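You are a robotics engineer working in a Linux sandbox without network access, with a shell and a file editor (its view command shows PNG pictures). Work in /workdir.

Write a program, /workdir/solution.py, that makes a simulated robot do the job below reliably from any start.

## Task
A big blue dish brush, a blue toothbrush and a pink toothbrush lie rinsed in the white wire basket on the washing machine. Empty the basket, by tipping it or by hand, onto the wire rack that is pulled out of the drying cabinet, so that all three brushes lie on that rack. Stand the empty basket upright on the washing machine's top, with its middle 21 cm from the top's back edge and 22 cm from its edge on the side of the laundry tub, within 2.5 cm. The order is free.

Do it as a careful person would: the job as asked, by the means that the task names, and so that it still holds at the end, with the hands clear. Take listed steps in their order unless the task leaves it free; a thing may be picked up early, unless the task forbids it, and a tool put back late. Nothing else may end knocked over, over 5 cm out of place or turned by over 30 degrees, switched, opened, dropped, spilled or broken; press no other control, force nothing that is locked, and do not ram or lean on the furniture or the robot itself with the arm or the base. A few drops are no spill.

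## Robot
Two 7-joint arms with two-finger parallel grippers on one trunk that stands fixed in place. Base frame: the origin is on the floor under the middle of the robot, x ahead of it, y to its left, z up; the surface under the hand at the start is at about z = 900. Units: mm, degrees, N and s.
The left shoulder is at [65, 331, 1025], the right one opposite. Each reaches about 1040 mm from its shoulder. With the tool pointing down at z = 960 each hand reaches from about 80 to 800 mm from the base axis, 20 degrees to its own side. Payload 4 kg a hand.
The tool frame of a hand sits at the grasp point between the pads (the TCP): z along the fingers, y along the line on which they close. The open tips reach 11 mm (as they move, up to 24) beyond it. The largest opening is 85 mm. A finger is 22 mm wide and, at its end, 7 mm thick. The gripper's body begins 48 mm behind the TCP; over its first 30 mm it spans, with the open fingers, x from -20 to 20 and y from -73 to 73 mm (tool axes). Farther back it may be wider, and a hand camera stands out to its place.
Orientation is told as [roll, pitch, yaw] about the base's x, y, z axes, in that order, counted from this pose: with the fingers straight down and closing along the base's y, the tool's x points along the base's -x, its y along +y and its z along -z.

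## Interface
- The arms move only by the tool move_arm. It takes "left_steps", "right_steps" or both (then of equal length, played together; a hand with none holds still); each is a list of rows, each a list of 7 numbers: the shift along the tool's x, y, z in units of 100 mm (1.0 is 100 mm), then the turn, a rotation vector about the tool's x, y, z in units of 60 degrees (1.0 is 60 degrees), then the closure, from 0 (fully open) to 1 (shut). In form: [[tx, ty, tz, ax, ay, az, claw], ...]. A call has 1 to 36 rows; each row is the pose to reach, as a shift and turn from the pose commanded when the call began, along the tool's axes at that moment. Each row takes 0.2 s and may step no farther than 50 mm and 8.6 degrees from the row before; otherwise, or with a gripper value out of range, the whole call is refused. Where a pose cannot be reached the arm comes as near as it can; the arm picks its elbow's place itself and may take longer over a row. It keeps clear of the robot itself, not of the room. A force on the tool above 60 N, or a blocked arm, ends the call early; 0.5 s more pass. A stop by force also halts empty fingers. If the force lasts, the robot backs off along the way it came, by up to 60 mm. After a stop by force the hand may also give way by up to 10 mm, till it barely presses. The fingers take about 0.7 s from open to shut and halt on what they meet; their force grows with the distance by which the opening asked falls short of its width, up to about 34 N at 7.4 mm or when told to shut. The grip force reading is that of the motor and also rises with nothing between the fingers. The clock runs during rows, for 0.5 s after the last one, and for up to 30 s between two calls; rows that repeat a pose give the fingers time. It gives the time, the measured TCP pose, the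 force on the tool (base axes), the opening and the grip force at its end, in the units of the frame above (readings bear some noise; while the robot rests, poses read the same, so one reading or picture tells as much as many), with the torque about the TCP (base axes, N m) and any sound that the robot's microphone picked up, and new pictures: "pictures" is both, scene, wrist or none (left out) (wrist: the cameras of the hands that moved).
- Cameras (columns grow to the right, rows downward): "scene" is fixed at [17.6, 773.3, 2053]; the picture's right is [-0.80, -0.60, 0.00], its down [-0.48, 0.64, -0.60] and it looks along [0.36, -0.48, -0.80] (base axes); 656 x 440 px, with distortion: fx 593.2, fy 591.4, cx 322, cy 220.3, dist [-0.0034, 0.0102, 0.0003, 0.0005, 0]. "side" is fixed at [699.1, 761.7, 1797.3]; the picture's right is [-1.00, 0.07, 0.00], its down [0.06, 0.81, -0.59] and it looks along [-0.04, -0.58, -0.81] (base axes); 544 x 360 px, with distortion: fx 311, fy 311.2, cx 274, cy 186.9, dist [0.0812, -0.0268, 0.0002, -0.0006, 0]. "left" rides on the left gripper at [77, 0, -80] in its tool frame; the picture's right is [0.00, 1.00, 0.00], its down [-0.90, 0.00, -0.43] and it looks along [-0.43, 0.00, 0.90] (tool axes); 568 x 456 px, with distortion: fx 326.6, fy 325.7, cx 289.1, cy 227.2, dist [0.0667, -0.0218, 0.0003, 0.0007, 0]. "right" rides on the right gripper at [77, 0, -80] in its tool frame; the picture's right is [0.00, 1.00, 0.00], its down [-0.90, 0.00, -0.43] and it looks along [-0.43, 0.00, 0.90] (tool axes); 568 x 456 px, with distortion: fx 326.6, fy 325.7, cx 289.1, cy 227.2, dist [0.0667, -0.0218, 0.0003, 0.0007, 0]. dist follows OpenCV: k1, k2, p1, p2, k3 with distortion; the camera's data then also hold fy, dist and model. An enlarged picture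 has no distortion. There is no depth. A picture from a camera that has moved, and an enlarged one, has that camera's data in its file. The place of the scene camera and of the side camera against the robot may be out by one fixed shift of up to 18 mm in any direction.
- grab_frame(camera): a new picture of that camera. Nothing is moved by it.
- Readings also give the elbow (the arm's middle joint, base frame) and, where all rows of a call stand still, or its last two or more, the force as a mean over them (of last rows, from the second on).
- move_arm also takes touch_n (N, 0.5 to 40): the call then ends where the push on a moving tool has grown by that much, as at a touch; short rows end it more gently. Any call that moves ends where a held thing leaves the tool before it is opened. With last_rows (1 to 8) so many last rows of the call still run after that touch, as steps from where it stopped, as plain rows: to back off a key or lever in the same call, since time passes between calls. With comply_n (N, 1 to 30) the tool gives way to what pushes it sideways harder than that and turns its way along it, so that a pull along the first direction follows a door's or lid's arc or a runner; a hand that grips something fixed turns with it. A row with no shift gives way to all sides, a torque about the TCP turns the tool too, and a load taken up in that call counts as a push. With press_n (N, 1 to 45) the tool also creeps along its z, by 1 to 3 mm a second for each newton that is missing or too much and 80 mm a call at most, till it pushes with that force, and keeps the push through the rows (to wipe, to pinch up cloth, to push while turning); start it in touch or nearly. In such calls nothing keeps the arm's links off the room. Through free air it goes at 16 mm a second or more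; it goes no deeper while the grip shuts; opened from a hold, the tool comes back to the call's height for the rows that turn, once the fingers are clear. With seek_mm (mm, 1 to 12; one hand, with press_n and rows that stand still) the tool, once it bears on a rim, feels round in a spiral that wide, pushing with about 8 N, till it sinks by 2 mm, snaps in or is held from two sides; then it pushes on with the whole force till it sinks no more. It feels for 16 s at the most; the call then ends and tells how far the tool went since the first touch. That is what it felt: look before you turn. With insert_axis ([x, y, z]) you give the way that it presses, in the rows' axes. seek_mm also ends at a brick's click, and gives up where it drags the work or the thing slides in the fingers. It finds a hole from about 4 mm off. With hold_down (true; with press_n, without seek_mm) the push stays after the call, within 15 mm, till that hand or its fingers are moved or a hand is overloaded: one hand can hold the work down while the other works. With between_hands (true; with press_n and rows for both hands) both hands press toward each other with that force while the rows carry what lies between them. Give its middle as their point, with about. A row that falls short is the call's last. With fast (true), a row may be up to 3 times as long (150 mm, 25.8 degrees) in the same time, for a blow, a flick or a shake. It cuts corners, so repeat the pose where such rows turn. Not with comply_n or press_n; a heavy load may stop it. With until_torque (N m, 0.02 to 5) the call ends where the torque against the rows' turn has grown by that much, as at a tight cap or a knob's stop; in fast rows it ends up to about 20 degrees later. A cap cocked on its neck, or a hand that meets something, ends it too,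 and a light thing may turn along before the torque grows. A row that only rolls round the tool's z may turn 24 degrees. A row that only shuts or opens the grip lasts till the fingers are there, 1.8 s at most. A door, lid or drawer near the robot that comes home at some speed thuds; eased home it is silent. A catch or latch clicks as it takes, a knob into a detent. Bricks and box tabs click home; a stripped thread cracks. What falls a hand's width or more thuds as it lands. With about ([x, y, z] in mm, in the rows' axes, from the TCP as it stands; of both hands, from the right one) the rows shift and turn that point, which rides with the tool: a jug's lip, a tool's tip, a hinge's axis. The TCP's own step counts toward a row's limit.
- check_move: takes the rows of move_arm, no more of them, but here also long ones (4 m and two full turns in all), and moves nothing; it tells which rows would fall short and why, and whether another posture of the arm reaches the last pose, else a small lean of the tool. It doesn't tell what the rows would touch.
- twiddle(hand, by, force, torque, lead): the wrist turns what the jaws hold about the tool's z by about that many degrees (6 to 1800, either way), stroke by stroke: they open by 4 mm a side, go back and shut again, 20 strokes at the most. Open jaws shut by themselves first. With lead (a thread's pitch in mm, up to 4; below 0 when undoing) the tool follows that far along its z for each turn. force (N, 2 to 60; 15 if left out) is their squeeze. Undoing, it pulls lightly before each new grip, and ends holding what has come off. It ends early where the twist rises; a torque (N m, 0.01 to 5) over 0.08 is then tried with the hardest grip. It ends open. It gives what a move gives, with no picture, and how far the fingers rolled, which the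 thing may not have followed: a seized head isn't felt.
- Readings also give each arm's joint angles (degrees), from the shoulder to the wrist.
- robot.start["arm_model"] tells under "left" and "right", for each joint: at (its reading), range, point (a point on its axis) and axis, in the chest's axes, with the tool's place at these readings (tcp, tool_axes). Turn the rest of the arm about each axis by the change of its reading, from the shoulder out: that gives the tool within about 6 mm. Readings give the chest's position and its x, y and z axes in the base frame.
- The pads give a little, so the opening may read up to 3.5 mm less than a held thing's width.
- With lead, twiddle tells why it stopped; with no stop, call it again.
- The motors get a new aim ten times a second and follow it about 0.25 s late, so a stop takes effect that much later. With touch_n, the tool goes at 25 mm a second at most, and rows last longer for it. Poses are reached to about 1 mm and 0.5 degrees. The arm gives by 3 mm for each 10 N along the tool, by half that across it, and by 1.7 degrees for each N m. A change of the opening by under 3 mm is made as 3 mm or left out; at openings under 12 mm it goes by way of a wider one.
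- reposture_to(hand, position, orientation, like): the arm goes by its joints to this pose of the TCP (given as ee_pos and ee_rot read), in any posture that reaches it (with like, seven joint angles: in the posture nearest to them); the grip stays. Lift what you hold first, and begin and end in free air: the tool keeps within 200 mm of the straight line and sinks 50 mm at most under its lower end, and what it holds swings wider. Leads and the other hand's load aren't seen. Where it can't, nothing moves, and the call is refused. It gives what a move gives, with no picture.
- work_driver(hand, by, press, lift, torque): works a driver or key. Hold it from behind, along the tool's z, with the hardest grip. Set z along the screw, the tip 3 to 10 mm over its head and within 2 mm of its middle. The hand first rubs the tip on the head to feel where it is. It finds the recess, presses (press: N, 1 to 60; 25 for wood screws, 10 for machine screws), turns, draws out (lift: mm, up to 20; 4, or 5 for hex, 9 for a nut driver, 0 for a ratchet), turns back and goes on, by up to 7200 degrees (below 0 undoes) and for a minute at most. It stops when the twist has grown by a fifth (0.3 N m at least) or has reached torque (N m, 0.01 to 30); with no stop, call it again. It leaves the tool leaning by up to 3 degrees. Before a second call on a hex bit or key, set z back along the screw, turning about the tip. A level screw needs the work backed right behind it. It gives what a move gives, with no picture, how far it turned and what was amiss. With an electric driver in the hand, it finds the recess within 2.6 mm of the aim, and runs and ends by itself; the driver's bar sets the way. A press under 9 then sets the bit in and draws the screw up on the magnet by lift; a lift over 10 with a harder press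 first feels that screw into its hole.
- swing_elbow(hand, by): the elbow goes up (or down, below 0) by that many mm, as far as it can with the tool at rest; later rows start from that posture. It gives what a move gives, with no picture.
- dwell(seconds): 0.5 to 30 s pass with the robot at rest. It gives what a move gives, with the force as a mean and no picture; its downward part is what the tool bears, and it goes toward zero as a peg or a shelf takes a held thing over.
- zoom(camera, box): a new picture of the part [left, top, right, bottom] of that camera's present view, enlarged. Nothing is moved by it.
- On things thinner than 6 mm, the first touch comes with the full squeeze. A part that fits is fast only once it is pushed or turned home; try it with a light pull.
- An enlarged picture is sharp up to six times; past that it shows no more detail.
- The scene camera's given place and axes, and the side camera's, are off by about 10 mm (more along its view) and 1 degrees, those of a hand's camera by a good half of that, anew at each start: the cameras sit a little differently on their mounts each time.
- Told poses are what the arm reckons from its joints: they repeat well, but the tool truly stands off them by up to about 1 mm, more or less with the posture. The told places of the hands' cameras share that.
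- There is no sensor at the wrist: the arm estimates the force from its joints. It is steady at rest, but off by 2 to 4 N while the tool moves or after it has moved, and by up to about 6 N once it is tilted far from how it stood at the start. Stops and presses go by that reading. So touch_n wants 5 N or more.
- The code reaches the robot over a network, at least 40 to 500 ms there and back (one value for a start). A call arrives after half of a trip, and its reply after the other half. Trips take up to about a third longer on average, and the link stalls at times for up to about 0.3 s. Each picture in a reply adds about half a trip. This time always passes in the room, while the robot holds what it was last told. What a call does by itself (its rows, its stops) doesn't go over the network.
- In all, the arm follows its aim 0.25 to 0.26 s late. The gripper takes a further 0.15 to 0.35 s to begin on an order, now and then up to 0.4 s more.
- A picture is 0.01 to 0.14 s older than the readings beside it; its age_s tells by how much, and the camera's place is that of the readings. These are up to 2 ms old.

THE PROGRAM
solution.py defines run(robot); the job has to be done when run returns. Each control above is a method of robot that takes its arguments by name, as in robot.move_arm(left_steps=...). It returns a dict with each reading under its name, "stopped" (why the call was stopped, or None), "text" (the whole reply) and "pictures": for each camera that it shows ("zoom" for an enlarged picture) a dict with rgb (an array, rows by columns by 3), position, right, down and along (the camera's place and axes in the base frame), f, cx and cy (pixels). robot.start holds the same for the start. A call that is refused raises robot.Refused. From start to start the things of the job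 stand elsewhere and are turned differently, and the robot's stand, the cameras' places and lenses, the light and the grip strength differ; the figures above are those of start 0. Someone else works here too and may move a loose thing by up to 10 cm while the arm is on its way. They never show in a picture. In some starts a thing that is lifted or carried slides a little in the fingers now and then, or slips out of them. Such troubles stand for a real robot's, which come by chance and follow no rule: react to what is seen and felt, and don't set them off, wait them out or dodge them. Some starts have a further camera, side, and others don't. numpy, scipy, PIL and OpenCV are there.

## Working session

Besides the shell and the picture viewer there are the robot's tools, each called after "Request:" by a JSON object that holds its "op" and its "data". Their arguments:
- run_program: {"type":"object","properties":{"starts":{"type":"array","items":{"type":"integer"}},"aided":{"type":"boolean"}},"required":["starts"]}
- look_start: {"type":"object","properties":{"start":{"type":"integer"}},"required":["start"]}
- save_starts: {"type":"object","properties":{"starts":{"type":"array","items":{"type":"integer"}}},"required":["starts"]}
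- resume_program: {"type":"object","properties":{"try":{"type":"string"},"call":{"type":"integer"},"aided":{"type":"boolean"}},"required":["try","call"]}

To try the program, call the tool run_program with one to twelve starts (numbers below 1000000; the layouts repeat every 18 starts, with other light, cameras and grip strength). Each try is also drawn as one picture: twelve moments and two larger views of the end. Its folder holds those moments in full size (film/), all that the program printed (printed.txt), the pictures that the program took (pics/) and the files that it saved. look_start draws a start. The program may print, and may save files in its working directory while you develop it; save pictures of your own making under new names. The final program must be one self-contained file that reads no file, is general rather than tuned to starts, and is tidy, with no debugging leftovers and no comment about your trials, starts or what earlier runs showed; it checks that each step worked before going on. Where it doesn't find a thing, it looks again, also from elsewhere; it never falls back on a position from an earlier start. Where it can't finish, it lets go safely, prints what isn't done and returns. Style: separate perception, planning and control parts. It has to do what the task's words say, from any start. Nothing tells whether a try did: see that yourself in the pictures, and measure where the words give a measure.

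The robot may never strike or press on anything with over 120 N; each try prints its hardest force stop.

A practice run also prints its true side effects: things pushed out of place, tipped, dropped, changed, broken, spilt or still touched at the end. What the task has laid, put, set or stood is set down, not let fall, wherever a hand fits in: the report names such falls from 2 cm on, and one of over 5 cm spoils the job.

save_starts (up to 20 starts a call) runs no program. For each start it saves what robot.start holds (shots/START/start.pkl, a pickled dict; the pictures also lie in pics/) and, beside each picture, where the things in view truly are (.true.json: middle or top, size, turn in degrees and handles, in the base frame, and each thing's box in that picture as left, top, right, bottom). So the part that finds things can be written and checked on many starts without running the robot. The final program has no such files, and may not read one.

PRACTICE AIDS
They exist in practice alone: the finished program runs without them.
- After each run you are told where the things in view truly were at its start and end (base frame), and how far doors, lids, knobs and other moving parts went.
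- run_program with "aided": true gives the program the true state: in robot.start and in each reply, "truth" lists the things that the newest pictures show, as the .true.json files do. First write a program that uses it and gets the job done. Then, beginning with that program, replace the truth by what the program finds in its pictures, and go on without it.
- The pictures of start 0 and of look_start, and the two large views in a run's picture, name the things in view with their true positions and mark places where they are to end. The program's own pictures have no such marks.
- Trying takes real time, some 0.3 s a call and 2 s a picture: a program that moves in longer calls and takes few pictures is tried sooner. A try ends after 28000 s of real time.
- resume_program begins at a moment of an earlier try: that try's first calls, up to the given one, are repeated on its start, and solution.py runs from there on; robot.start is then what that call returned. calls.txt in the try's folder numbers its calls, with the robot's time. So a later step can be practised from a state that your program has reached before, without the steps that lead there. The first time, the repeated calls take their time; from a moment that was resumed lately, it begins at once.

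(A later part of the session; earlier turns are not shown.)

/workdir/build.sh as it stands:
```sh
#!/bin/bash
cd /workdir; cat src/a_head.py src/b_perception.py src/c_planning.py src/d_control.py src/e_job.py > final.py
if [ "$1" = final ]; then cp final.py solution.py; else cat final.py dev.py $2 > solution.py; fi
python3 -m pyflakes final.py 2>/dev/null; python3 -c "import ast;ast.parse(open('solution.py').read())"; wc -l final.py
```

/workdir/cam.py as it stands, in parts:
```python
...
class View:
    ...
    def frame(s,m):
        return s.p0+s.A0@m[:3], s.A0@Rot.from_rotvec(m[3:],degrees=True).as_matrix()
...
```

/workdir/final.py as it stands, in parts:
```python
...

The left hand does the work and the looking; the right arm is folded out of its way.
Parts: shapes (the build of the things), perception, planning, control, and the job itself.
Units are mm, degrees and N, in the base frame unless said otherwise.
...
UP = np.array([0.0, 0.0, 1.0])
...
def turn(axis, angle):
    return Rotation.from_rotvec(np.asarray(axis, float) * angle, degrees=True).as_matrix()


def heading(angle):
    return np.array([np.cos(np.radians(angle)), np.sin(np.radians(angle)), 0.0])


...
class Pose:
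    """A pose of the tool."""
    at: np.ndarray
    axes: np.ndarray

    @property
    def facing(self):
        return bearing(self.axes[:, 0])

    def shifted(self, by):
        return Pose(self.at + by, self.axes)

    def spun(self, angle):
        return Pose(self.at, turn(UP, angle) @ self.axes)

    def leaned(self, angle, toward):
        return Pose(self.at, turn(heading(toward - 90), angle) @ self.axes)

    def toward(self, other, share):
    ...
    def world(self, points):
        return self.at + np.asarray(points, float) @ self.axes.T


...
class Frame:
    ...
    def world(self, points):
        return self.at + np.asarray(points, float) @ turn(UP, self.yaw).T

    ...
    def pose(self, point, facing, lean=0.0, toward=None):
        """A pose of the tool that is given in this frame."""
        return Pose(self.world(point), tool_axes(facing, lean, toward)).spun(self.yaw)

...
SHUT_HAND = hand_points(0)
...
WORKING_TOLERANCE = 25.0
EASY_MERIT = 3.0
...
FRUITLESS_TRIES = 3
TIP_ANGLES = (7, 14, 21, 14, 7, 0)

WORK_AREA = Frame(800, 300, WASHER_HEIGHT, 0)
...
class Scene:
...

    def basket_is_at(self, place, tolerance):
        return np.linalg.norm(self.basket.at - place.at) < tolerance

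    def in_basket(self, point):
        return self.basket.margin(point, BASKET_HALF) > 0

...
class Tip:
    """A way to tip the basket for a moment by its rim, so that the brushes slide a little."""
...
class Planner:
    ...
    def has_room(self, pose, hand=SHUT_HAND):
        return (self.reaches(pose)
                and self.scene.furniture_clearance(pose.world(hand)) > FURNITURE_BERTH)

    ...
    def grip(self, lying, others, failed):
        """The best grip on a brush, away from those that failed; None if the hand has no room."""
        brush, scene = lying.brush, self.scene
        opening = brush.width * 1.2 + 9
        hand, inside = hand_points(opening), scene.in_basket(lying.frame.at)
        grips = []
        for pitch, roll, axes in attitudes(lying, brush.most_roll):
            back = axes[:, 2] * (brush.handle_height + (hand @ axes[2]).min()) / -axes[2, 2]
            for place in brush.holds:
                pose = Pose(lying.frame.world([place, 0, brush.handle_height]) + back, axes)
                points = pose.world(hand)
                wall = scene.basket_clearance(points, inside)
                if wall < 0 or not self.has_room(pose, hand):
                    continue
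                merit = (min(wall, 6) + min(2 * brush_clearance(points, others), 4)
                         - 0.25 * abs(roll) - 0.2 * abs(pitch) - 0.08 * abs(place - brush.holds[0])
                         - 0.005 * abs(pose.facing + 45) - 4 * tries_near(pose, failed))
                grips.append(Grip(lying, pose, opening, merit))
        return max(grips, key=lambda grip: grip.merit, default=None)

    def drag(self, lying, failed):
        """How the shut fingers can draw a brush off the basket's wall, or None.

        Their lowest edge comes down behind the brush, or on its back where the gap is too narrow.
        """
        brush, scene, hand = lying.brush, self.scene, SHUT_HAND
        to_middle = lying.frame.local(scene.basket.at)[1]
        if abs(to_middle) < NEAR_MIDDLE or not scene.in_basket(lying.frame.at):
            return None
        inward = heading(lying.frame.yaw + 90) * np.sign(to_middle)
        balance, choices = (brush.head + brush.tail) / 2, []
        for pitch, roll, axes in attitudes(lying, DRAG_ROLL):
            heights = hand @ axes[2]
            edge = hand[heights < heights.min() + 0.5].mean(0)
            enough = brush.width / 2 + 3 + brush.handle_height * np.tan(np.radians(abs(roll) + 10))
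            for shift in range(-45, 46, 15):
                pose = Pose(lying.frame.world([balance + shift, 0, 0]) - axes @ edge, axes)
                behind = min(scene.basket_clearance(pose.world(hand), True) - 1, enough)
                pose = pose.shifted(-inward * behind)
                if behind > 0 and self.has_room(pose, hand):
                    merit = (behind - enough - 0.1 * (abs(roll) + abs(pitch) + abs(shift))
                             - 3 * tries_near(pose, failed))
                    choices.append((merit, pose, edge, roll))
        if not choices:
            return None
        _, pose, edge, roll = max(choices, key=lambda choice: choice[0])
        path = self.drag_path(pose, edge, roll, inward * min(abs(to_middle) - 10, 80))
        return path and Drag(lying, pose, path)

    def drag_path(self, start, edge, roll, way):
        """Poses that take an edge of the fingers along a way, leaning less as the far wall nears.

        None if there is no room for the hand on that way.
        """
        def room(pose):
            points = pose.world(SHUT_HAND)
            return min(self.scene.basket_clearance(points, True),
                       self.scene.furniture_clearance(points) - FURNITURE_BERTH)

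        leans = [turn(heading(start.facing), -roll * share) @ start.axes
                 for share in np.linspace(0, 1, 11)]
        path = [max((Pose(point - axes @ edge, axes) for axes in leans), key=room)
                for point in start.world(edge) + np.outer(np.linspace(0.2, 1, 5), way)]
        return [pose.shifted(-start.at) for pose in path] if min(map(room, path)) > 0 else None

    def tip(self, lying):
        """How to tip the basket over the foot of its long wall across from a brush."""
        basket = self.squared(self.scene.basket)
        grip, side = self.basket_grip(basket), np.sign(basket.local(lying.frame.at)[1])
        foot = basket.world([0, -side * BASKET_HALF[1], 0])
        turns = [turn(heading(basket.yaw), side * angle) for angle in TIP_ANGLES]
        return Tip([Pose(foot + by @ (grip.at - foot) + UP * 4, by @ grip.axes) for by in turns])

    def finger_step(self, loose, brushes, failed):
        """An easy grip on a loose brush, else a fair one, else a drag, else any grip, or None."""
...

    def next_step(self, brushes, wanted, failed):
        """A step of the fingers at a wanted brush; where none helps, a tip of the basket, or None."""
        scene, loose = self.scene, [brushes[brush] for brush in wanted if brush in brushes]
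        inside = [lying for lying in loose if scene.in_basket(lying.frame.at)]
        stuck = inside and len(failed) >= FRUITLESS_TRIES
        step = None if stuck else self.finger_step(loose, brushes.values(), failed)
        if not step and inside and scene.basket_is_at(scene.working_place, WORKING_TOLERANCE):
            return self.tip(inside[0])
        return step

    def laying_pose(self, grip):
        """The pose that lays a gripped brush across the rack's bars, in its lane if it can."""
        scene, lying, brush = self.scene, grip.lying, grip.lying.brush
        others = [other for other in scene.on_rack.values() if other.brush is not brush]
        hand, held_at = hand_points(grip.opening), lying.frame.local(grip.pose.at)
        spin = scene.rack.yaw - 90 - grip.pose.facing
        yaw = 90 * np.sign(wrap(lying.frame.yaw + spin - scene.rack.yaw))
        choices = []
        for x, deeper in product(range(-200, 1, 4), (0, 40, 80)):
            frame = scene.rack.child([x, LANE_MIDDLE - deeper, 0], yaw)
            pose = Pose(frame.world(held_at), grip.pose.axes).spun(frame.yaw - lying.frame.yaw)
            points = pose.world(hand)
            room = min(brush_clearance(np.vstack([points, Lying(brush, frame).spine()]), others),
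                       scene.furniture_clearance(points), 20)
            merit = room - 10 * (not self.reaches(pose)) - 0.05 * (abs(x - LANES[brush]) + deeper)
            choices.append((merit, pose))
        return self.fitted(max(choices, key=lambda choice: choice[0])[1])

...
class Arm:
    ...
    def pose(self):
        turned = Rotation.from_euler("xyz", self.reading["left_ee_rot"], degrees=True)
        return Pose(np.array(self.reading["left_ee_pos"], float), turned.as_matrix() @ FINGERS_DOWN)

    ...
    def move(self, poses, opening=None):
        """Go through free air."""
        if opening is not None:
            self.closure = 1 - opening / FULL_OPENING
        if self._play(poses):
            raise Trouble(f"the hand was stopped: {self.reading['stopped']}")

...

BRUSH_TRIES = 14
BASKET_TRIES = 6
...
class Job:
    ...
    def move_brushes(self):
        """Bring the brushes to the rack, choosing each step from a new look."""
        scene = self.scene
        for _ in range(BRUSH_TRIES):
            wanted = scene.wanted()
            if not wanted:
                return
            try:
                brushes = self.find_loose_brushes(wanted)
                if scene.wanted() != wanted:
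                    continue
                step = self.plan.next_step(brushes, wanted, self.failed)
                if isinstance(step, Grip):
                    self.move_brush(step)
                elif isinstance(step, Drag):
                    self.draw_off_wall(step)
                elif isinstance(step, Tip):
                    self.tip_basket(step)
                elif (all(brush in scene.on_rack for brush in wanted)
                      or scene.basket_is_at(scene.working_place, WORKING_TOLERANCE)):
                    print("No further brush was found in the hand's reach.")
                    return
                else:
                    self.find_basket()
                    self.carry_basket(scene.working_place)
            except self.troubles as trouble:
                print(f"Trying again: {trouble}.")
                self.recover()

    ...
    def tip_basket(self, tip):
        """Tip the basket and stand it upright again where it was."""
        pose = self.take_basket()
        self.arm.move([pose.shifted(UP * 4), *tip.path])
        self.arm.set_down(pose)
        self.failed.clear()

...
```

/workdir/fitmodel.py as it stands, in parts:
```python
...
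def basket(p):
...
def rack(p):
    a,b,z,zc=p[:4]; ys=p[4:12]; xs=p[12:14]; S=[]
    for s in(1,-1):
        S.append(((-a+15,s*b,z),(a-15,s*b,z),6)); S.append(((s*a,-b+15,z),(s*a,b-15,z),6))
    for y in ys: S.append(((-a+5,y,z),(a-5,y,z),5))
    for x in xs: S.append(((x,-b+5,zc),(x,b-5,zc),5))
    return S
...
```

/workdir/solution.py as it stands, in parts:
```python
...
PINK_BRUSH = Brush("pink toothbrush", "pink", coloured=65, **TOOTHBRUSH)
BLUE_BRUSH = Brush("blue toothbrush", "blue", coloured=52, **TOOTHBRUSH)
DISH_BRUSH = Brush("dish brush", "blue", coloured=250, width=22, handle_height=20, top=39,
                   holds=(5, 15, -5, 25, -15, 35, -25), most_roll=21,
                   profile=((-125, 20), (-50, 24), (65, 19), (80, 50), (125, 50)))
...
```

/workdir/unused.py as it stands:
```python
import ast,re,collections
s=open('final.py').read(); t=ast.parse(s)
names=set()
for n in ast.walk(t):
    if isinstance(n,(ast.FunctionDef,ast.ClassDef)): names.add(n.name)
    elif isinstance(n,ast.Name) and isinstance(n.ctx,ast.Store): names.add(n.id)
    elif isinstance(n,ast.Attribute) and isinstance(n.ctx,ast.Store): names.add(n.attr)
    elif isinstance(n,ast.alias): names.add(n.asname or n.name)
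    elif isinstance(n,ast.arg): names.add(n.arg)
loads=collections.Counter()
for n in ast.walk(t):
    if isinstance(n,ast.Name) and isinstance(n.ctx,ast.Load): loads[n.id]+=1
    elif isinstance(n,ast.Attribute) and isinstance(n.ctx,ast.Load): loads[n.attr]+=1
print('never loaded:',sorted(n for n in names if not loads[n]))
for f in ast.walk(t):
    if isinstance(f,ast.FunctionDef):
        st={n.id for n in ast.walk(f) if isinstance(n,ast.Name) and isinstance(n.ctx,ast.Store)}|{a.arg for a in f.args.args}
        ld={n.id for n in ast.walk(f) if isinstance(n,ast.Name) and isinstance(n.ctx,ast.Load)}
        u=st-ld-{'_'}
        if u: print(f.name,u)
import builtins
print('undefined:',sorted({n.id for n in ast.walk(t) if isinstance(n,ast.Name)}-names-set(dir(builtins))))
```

```bash
cd /workdir && python3 - <<'EOF'
p='src/c_planning.py'; s=open(p).read()
a=s.index('    def next_step(self'); b=s.index('    def laying_pose(')
s=s[:a]+'''    def next_step(self, brushes, wanted, failed):
        """What to do about the wanted brushes, or None if nothing helps where the basket stands.

        Where the fingers have no room in the basket, or keep failing there, it is tipped.
        """
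        scene, loose = self.scene, [brushes[brush] for brush in wanted if brush in brushes]
        inside = [lying for lying in loose if scene.in_basket(lying.frame.at)]
        step = self.finger_step(loose, brushes.values(), failed)
        easy = isinstance(step, Grip) and step.merit > EASY_MERIT
        if easy or not inside or (step and len(failed) < FRUITLESS_TRIES):
            return step
        return self.tip(inside[0]) if scene.basket_has_room else None

'''+s[b:]
s=s.replace('''    def basket_is_at(self, place, tolerance):
''','''    @property
    def basket_has_room(self):
        return self.basket_is_at(self.working_place, WORKING_TOLERANCE)

    def basket_is_at(self, place, tolerance):
''')
s=s.replace('''TIP_ANGLES = (7, 14, 21, 14, 7, 0)
''','''TIP_ANGLES = (0, 7, 14, 21, 14, 7, 0)
TIP_LIFT = 4.0
''')
s=s.replace('''        turns = [turn(heading(basket.yaw), side * angle) for angle in TIP_ANGLES]
        return Tip([Pose(foot + by @ (grip.at - foot) + UP * 4, by @ grip.axes) for by in turns])
''','''        turns = [turn(heading(basket.yaw), side * angle) for angle in TIP_ANGLES]
        path = [Pose(foot + by @ (grip.at - foot), by @ grip.axes) for by in turns]
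        return Tip([pose.shifted(UP * TIP_LIFT) for pose in path])
''')
s=s.replace('''        brush, scene, hand = lying.brush, self.scene, SHUT_HAND
''','''        brush, scene = lying.brush, self.scene
''')
a=s.index('    def drag(self'); b=s.index('    def drag_path(')
body=s[a:b].replace('''            heights = hand @ axes[2]
            edge = hand[heights''','''            heights = SHUT_HAND @ axes[2]
            edge = SHUT_HAND[heights''').replace('pose.world(hand)','pose.world(SHUT_HAND)').replace('self.has_room(pose, hand)','self.has_room(pose)')
s=s[:a]+body+s[b:]
open(p,'w').write(s)
p='src/e_job.py'; s=open(p).read()
s=s.replace('''                elif (all(brush in scene.on_rack for brush in wanted)
                      or scene.basket_is_at(scene.working_place, WORKING_TOLERANCE)):
''','''                elif scene.basket_has_room or all(brush in scene.on_rack for brush in wanted):
''').replace("self.arm.move([pose.shifted(UP * 4), *tip.path])","self.arm.move(tip.path)").replace("BRUSH_TRIES = 14","BRUSH_TRIES = 20")
open(p,'w').write(s)
p='src/a_head.py'; s=open(p).read()
s=s.replace('''The left hand does the work and the looking; the right arm is folded out of its way.
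''','''The left hand does the work and the looking; the right arm is folded out of its way. A brush that
lies too near a wall of the basket is first drawn off it, or made to slide by tipping the basket.
''')
open(p,'w').write(s)
EOF
./build.sh final && awk 'length>100{print FILENAME": "FNR}' final.py; python3 unused.py; sed -n '/^# Planning/,/^# Control/p' final.py
```

```text
1419 final.py
never loaded: ['_', '__init__', 'run', 'score']
scan {'score'}
undefined: ['trouble']
# Planning
# ======================================================================================

UPPER_ARM = 421.0
FOREARM = 314.5
WRIST_LENGTH = 310.0
ARM_REACH = 706.0
WRIST_BEND = 112.0
CABINET_OVERHANG = 22.0
OVER_WASHER = 260.0
OVER_RACK = 110.0
HANG_ROOM = 105.0
BEFORE_SHELF = 180.0
CARRY_LOW = 48.0
FURNITURE_BERTH = 12.0
CORNER_BERTH = 190.0
CORNER_ANGLES = (110, 150, 190)
RACK_EDGE_MARGIN = 18.0
LANES = {DISH_BRUSH: -172, PINK_BRUSH: -100, BLUE_BRUSH: -48}
LANE_MIDDLE = 70.0
WORKING_PLACE = np.array([-95.0, 30.0, 0.0])
WORKING_TOLERANCE = 25.0
EASY_MERIT = 3.0
NEAR_MIDDLE = 35.0
DRAG_ROLL = 36
FRUITLESS_TRIES = 3
TIP_ANGLES = (0, 7, 14, 21, 14, 7, 0)
TIP_LIFT = 4.0

WORK_AREA = Frame(800, 300, WASHER_HEIGHT, 0)
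SURVEY_POSES = [Pose(np.array(at), tool_axes(0, lean)) for at, lean in (
    ((430.0, 300.0, 1200.0), 50), ((390.0, 390.0, 1240.0), 55), ((390.0, 220.0, 1240.0), 45))]
SURVEY_JOINTS = [0, -15, 0, 105, 0, 40, 0]
PARK_POSE = Pose(np.array([230.0, -330.0, 1510.0]), tool_axes(180, 55, 0))
PARK_JOINTS = [0, -25, 0, 50, 0, 100, 170]


@dataclass
class Scene:
    """What has been seen of the room."""
    washer: Frame = None
    rack: Frame = None
    basket: Frame = None
    on_rack: dict = field(default_factory=dict)

    @property
    def corner(self):
        """The washer's front corner at the cabinet."""
        return self.washer.child([*-WASHER_HALF, 0])

    @property
    def goal(self):
        return self.washer.child(BASKET_GOAL)

    @property
    def working_place(self):
        """Where the hand has room and reach all over the basket."""
        return self.washer.child(WORKING_PLACE)

    @property
    def basket_has_room(self):
        return self.basket_is_at(self.working_place, WORKING_TOLERANCE)

    def basket_is_at(self, place, tolerance):
        return np.linalg.norm(self.basket.at - place.at) < tolerance

    def in_basket(self, point):
        return self.basket.margin(point, BASKET_HALF) > 0

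    def on_rack_side(self, point):
        return self.corner.local(point)[1] < 0

    def is_laid(self, brush):
        return (brush in self.on_rack and
                self.rack.margin(self.on_rack[brush].spine(), RACK_HALF).min() > RACK_EDGE_MARGIN)

    def wanted(self):
        """The brushes that are still to be laid."""
        return [brush for brush in BRUSHES if not self.is_laid(brush)]

    def furniture_clearance(self, points):
        """The least distance of points from the cabinet and the shelf."""
        x, y, z = self.corner.local(points).T
        cabinet = np.maximum(-CABINET_OVERHANG - x, y)
        shelf = np.maximum(2 * WASHER_HALF[0] - SHELF_DEPTH - x, SHELF_CLEAR - z)
        return min(cabinet.min(), shelf.min())

    def basket_clearance(self, points, inside):
        """The least distance from the basket's walls of points that belong in or outside it."""
        x, _, z = self.basket.local(points).T
        margin = self.basket.margin(points, BASKET_HALF)
        at_end = abs(x) > BASKET_HALF[0] - 10
        beside = margin if inside else -margin - at_end * (z > BASKET_RIM - 10) * BASKET_HANDLE
        above = z - np.where(at_end, BASKET_TOP, BASKET_RIM)
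        return (np.maximum(beside, above) - BASKET_WALL).min()


def brush_clearance(points, brushes):
    """The least distance of points from the brushes."""
    def clearance(lying):
        above = points[:, 2] - lying.frame.z - lying.brush.top
        return np.maximum(lying.distance(points), above).min()

    return min(map(clearance, brushes), default=np.inf)


def attitudes(lying, most_roll):
    """The pitch, roll and tool axes of hands that stand astride a brush."""
    rolls = range(-most_roll, most_roll + 1, 3)
    facings = [f for f in wrap(lying.frame.yaw + np.array([0, 180])) if -125 < f < 100]
    return [(pitch, roll, turn(heading(facing), roll) @ tool_axes(facing, pitch))
            for facing, pitch, roll in product(facings, range(-15, 26, 5), rolls)]


def tries_near(pose, failed):
    return sum(pose.gap(old)[0] < 8 for old in failed)


@dataclass(frozen=True)
class Grip:
    """A way to take a brush: at `pose` the open finger tips just touch its support."""
    lying: Lying
    pose: Pose
    opening: float
    merit: float


@dataclass(frozen=True)
class Drag:
    """A way to draw a brush along: at `pose` the shut finger tips would just touch its support.

    The places of the poses in `path` count from there.
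    """
    lying: Lying
    pose: Pose
    path: list


@dataclass(frozen=True)
class Tip:
    """A way to tip the basket for a moment by its rim, so that the brushes slide a little."""
    path: list


class Planner:
    """Chooses the poses of the left hand and the ways between them."""

    def __init__(self, scene, shoulder):
        self.scene, self.shoulder = scene, shoulder

    def reaches(self, pose):
        """Whether the arm, with its elbow up, is long enough and its wrist bends far enough."""
        way = pose.world([0, 0, -WRIST_LENGTH]) - self.shoulder
        length = np.linalg.norm(way)
        if length > ARM_REACH:
            return False
        sag = np.arccos((FOREARM ** 2 + length ** 2 - UPPER_ARM ** 2) / (2 * FOREARM * length))
        forearm = turn(heading(bearing(way) + 90), np.degrees(sag)) @ way / length
        return forearm @ pose.axes[:, 2] > np.cos(np.radians(WRIST_BEND))

    def has_room(self, pose, hand=SHUT_HAND):
        return (self.reaches(pose)
                and self.scene.furniture_clearance(pose.world(hand)) > FURNITURE_BERTH)

    def fitted(self, pose):
        """The pose, with the fingers leaning outward as far as reach and room call for."""
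        outward = bearing(pose.at - self.shoulder)
        leaning = (pose.leaned(angle, outward) for angle in np.arange(0, 40, 0.5))
        return next(filter(self.has_room, leaning), pose)

    def raised(self, pose):
        """The pose, lifted straight up if need be, clear of the basket or the rack."""
        scene = self.scene
        level = (scene.washer.z + RACK_NEAR[2] + OVER_RACK if scene.on_rack_side(pose.at)
                 else scene.washer.z + OVER_WASHER)
        return pose.shifted(UP * max(level - pose.at[2], 0))

    def line(self, start, *poses):
        return [self.fitted(pose) for pose in in_steps(start, poses)]

    def round_corner(self, first, last):
        """The way from one pose to another, round the cabinet's corner if that lies between."""
        corner = self.scene.corner
        begin, end = (bearing(corner.local(pose.at)) % 360 for pose in (first, last))
        angles = sorted((a for a in CORNER_ANGLES if min(begin, end) < a < max(begin, end)),
                        reverse=begin > end)
        heights = np.linspace(first.at[2], last.at[2], len(angles)) - corner.z
        arc = [Pose(corner.world(heading(angle) * CORNER_BERTH + UP * height),
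                    first.toward(last, k / (len(angles) + 0.5)).axes)
               for k, (angle, height) in enumerate(zip(angles, heights), 1)]
        return self.line(first, *arc, last)

    def route(self, start, goal):
        """The way up from a pose and on to above another."""
        first = self.raised(start)
        return self.line(start, first) + self.round_corner(first, self.raised(goal))

    def carry_route(self, start, goal):
        """The way with a brush to just over a pose on the rack.

        It clears the basket even if the brush hangs head down, and it keeps low over the rack.
        """
        scene, low = self.scene, UP * CARRY_LOW
        if scene.on_rack_side(start.at):
            return self.line(start, start.shifted(low), goal.shifted(low))
        under_shelf = max(scene.corner.local(start.at)[0] - BEFORE_SHELF, 0)
        raised = self.raised(start)
        high = raised.shifted(UP * HANG_ROOM - heading(scene.washer.yaw) * under_shelf)
        return self.line(start, raised, high) + self.round_corner(high, goal.shifted(low))

    def rack_survey(self):
        corner = self.scene.corner
        return [corner.pose([-170, -60, 280], -75, 40), corner.pose([-170, -200, 230], 0, 15, -60),
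                corner.pose([-170, -200, 230], -130, 10, -60),
                corner.pose([-230, -130, 300], -50, 35), corner.pose([-150, -30, 330], -100, 35)]

    def washer_overviews(self):
        corner = self.scene.corner
        return [corner.pose([130, 380, 330], 0, 45), corner.pose([-100, 300, 350], 0, 48),
                corner.pose([100, 190, 320], 0, 35), corner.pose([-40, 430, 320], -15, 25)]

    def rack_overviews(self):
        middle = self.scene.rack.world([-110, LANE_MIDDLE, 0])
        return [self.view_over(middle), self.rack_survey()[0], *self.rack_survey()[3:]]

    def view_over(self, point):
        """A pose from which the camera looks down on a point, or as nearly as there is room."""
        corner = self.scene.corner
        x, y, _ = corner.local(point)
        if self.scene.on_rack_side(point):
            return corner.pose([min(x, -130), max(y + 60, -230), 310], -90, 25)
        return corner.pose([min(x - 60, 210), max(y, 115), 300], 0, 25)

    def grip(self, lying, others, failed):
        """The best grip on a brush, away from those that failed; None if the hand has no room."""
        brush, scene = lying.brush, self.scene
        opening = brush.width * 1.2 + 9
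        hand, inside = hand_points(opening), scene.in_basket(lying.frame.at)
        grips = []
        for pitch, roll, axes in attitudes(lying, brush.most_roll):
            back = axes[:, 2] * (brush.handle_height + (hand @ axes[2]).min()) / -axes[2, 2]
            for place in brush.holds:
                pose = Pose(lying.frame.world([place, 0, brush.handle_height]) + back, axes)
                points = pose.world(hand)
                wall = scene.basket_clearance(points, inside)
                if wall < 0 or not self.has_room(pose, hand):
                    continue
                merit = (min(wall, 6) + min(2 * brush_clearance(points, others), 4)
                         - 0.25 * abs(roll) - 0.2 * abs(pitch) - 0.08 * abs(place - brush.holds[0])
                         - 0.005 * abs(pose.facing + 45) - 4 * tries_near(pose, failed))
                grips.append(Grip(lying, pose, opening, merit))
        return max(grips, key=lambda grip: grip.merit, default=None)

    def drag(self, lying, failed):
        """How the shut fingers can draw a brush off the basket's wall, or None.

        Their lowest edge comes down behind the brush, or on its back where the gap is too narrow.
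        """
        brush, scene = lying.brush, self.scene
        to_middle = lying.frame.local(scene.basket.at)[1]
        if abs(to_middle) < NEAR_MIDDLE or not scene.in_basket(lying.frame.at):
            return None
        inward = heading(lying.frame.yaw + 90) * np.sign(to_middle)
        balance, choices = (brush.head + brush.tail) / 2, []
        for pitch, roll, axes in attitudes(lying, DRAG_ROLL):
            heights = SHUT_HAND @ axes[2]
            edge = SHUT_HAND[heights < heights.min() + 0.5].mean(0)
            enough = brush.width / 2 + 3 + brush.handle_height * np.tan(np.radians(abs(roll) + 10))
            for shift in range(-45, 46, 15):
                pose = Pose(lying.frame.world([balance + shift, 0, 0]) - axes @ edge, axes)
                behind = min(scene.basket_clearance(pose.world(SHUT_HAND), True) - 1, enough)
                pose = pose.shifted(-inward * behind)
                if behind > 0 and self.has_room(pose):
                    merit = (behind - enough - 0.1 * (abs(roll) + abs(pitch) + abs(shift))
                             - 3 * tries_near(pose, failed))
                    choices.append((merit, pose, edge, roll))
        if not choices:
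            return None
        _, pose, edge, roll = max(choices, key=lambda choice: choice[0])
        path = self.drag_path(pose, edge, roll, inward * min(abs(to_middle) - 10, 80))
        return path and Drag(lying, pose, path)

    def drag_path(self, start, edge, roll, way):
        """Poses that take an edge of the fingers along a way, leaning less as the far wall nears.

        None if there is no room for the hand on that way.
        """
        def room(pose):
            points = pose.world(SHUT_HAND)
            return min(self.scene.basket_clearance(points, True),
                       self.scene.furniture_clearance(points) - FURNITURE_BERTH)

        leans = [turn(heading(start.facing), -roll * share) @ start.axes
                 for share in np.linspace(0, 1, 11)]
        path = [max((Pose(point - axes @ edge, axes) for axes in leans), key=room)
                for point in start.world(edge) + np.outer(np.linspace(0.2, 1, 5), way)]
        return [pose.shifted(-start.at) for pose in path] if min(map(room, path)) > 0 else None

    def tip(self, lying):
        """How to tip the basket over the foot of its long wall across from a brush."""
        basket = self.squared(self.scene.basket)
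        grip, side = self.basket_grip(basket), np.sign(basket.local(lying.frame.at)[1])
        foot = basket.world([0, -side * BASKET_HALF[1], 0])
        turns = [turn(heading(basket.yaw), side * angle) for angle in TIP_ANGLES]
        path = [Pose(foot + by @ (grip.at - foot), by @ grip.axes) for by in turns]
        return Tip([pose.shifted(UP * TIP_LIFT) for pose in path])

    def finger_step(self, loose, brushes, failed):
        """An easy grip on a loose brush, else a fair one, else a drag, else any grip, or None."""
        grips = []
        for lying in loose:
            grip = self.grip(lying, [other for other in brushes if other is not lying], failed)
            if grip and grip.merit > EASY_MERIT:
                return grip
            grips += [grip] if grip else []
        best = max(grips, key=lambda grip: grip.merit, default=None)
        if best and best.merit > 0:
            return best
        return next(filter(None, (self.drag(lying, failed) for lying in loose)), best)

    def next_step(self, brushes, wanted, failed):
        """What to do about the wanted brushes, or None if nothing helps where the basket stands.

        Where the fingers have no room in the basket, or keep failing there, it is tipped.
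        """
        scene, loose = self.scene, [brushes[brush] for brush in wanted if brush in brushes]
        inside = [lying for lying in loose if scene.in_basket(lying.frame.at)]
        step = self.finger_step(loose, brushes.values(), failed)
        easy = isinstance(step, Grip) and step.merit > EASY_MERIT
        if easy or not inside or (step and len(failed) < FRUITLESS_TRIES):
            return step
        return self.tip(inside[0]) if scene.basket_has_room else None

    def laying_pose(self, grip):
        """The pose that lays a gripped brush across the rack's bars, in its lane if it can."""
        scene, lying, brush = self.scene, grip.lying, grip.lying.brush
        others = [other for other in scene.on_rack.values() if other.brush is not brush]
        hand, held_at = hand_points(grip.opening), lying.frame.local(grip.pose.at)
        spin = scene.rack.yaw - 90 - grip.pose.facing
        yaw = 90 * np.sign(wrap(lying.frame.yaw + spin - scene.rack.yaw))
        choices = []
        for x, deeper in product(range(-200, 1, 4), (0, 40, 80)):
            frame = scene.rack.child([x, LANE_MIDDLE - deeper, 0], yaw)
            pose = Pose(frame.world(held_at), grip.pose.axes).spun(frame.yaw - lying.frame.yaw)
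            points = pose.world(hand)
            room = min(brush_clearance(np.vstack([points, Lying(brush, frame).spine()]), others),
                       scene.furniture_clearance(points), 20)
            merit = room - 10 * (not self.reaches(pose)) - 0.05 * (abs(x - LANES[brush]) + deeper)
            choices.append((merit, pose))
        return self.fitted(max(choices, key=lambda choice: choice[0])[1])

    def squared(self, basket):
        """A basket's frame on the washer's top, counted so that its y points to the tub's side."""
        washer = self.scene.washer
        return replace(basket, z=washer.z, yaw=washer.yaw + wrap(basket.yaw - washer.yaw, 180))

    def basket_grip(self, basket):
        """The pose that holds a basket by the rim of its long wall on the tub's side."""
        return self.squared(basket).pose([-8, BASKET_HALF[1], BASKET_RIM - 11], 0, 38)


# ======================================================================================
# Control
```

```bash
cd /workdir && python3 - <<'EOF'
p='src/c_planning.py'; s=open(p).read()
a=s.index('UPPER_ARM = 421.0'); b=s.index('WORK_AREA =')
s=s[:a]+'''# The arm.
UPPER_ARM = 421.0
FOREARM = 314.5
WRIST_LENGTH = 310.0
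ARM_REACH = 706.0
WRIST_BEND = 112.0

# The ways between the washing machine and the rack.
CABINET_OVERHANG = 22.0
FURNITURE_BERTH = 12.0
CORNER_BERTH = 190.0
CORNER_ANGLES = (110, 150, 190)
OVER_WASHER = 260.0
OVER_RACK = 110.0
HANG_ROOM = 105.0
BEFORE_SHELF = 180.0
CARRY_LOW = 48.0

# Where the brushes go, from the middle of the rack.
RACK_EDGE_MARGIN = 18.0
LANES = {DISH_BRUSH: -172, PINK_BRUSH: -100, BLUE_BRUSH: -48}
LANE_MIDDLE = 70.0

# Getting the brushes out of the basket.
WORKING_PLACE = np.array([-95.0, 30.0, 0.0])
WORKING_TOLERANCE = 25.0
EASY_MERIT = 3.0
FRUITLESS_TRIES = 3
NEAR_MIDDLE = 35.0
DRAG_ROLL = 36
TIP_ANGLES = (0, 7, 14, 21, 14, 7, 0)
TIP_LIFT = 4.0

# The first look round, before anything has been seen.
'''+s[b:]
open(p,'w').write(s)
EOF
./build.sh final && awk 'length>100{print FILENAME": "FNR}' solution.py; python3 unused.py; grep -n "open(\|truth\|pickle\|import " solution.py; md5sum solution.py; cp solution.py final_v1.py; sed -n '/def move_brush(/,/# Getting clear/p' solution.py
```

```text
1427 final.py
never loaded: ['_', '__init__', 'run', 'score']
scan {'score'}
undefined: ['trouble']
8:from dataclasses import dataclass, field, replace
9:from itertools import product, takewhile
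11:import cv2
12:import numpy as np
13:from scipy.ndimage import map_coordinates
14:from scipy.spatial.transform import Rotation
a68520893c044ab78cca1deaafa7b99c  solution.py
    def move_brush(self, grip):
        """Take a brush to the rack and see how it lies there, also if it slipped out above it."""
        arm, scene, brush = self.arm, self.scene, grip.lying.brush
        scene.on_rack.pop(brush, None)
        place = self.plan.laying_pose(self.take(grip))
        try:
            arm.move(self.plan.carry_route(arm.pose, place))
            arm.set_down(place)
        finally:
            if scene.on_rack_side(arm.pose.at):
                self.check_rack([brush, *scene.on_rack])

    def move_brushes(self):
        """Bring the brushes to the rack, choosing each step from a new look."""
        scene = self.scene
        for _ in range(BRUSH_TRIES):
            wanted = scene.wanted()
            if not wanted:
                return
            try:
                brushes = self.find_loose_brushes(wanted)
                if scene.wanted() != wanted:
                    continue
                step = self.plan.next_step(brushes, wanted, self.failed)
                if isinstance(step, Grip):
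                    self.move_brush(step)
                elif isinstance(step, Drag):
                    self.draw_off_wall(step)
                elif isinstance(step, Tip):
                    self.tip_basket(step)
                elif scene.basket_has_room or all(brush in scene.on_rack for brush in wanted):
                    print("No further brush was found in the hand's reach.")
                    return
                else:
                    self.find_basket()
                    self.carry_basket(scene.working_place)
            except self.troubles as trouble:
                print(f"Trying again: {trouble}.")
                self.recover()

    # The basket

    def take_basket(self):
        """Shut the fingers on the basket's rim; gives the pose of that grip."""
        arm, scene = self.arm, self.scene
        seen = scene.basket
        pose = self.plan.basket_grip(seen)
        arm.move(self.plan.route(arm.pose, pose), BASKET_OPENING)
        arm.move(self.plan.line(arm.pose, pose.shifted(UP * 60)))
        if not self.track_basket(self.look(), seen, 130, 24):
            raise Trouble("the basket didn't show from above its rim")
        if not scene.basket_is_at(seen, 8) or abs(scene.basket.yaw - seen.yaw) > 4:
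            raise Trouble("the basket is no longer where it was seen")
        if arm.feel(self.plan.line(arm.pose, pose)):
            raise Trouble("the hand met something on its way down to the rim")
        arm.grasp(EMPTY_OPENING, 14, "basket's rim")
        self.taken_from = None
        return pose

    def tip_basket(self, tip):
        """Tip the basket and stand it upright again where it was."""
        pose = self.take_basket()
        self.arm.move(tip.path)
        self.arm.set_down(pose)
        self.failed.clear()

    def carry_basket(self, place):
        """Lift the basket just off the top and set it down at a place."""
        arm, pose = self.arm, self.take_basket()
        goal, lift = self.plan.basket_grip(place), UP * BASKET_LIFT
        arm.move(in_steps(arm.pose, [pose.shifted(lift)], 7)
                 + in_steps(pose.shifted(lift), [goal.shifted(lift)], 15, 4))
        arm.set_down(goal)
        self.scene.basket = place

    def stand_basket(self):
        """Move the basket till it is seen to stand at its goal."""
        scene, measured = self.scene, False
        for tries_left in range(BASKET_TRIES, -1, -1):
            try:
                if not measured:
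                    self.measure_washer()
                    measured = True
                self.find_basket()
                self.basket_stood = scene.basket_is_at(scene.goal, GOAL_TOLERANCE)
                if self.basket_stood or not tries_left:
                    return
                self.carry_basket(scene.goal)
            except self.troubles as trouble:
                print(f"Trying again: {trouble}.")
                self.recover()

    # Getting clear
```

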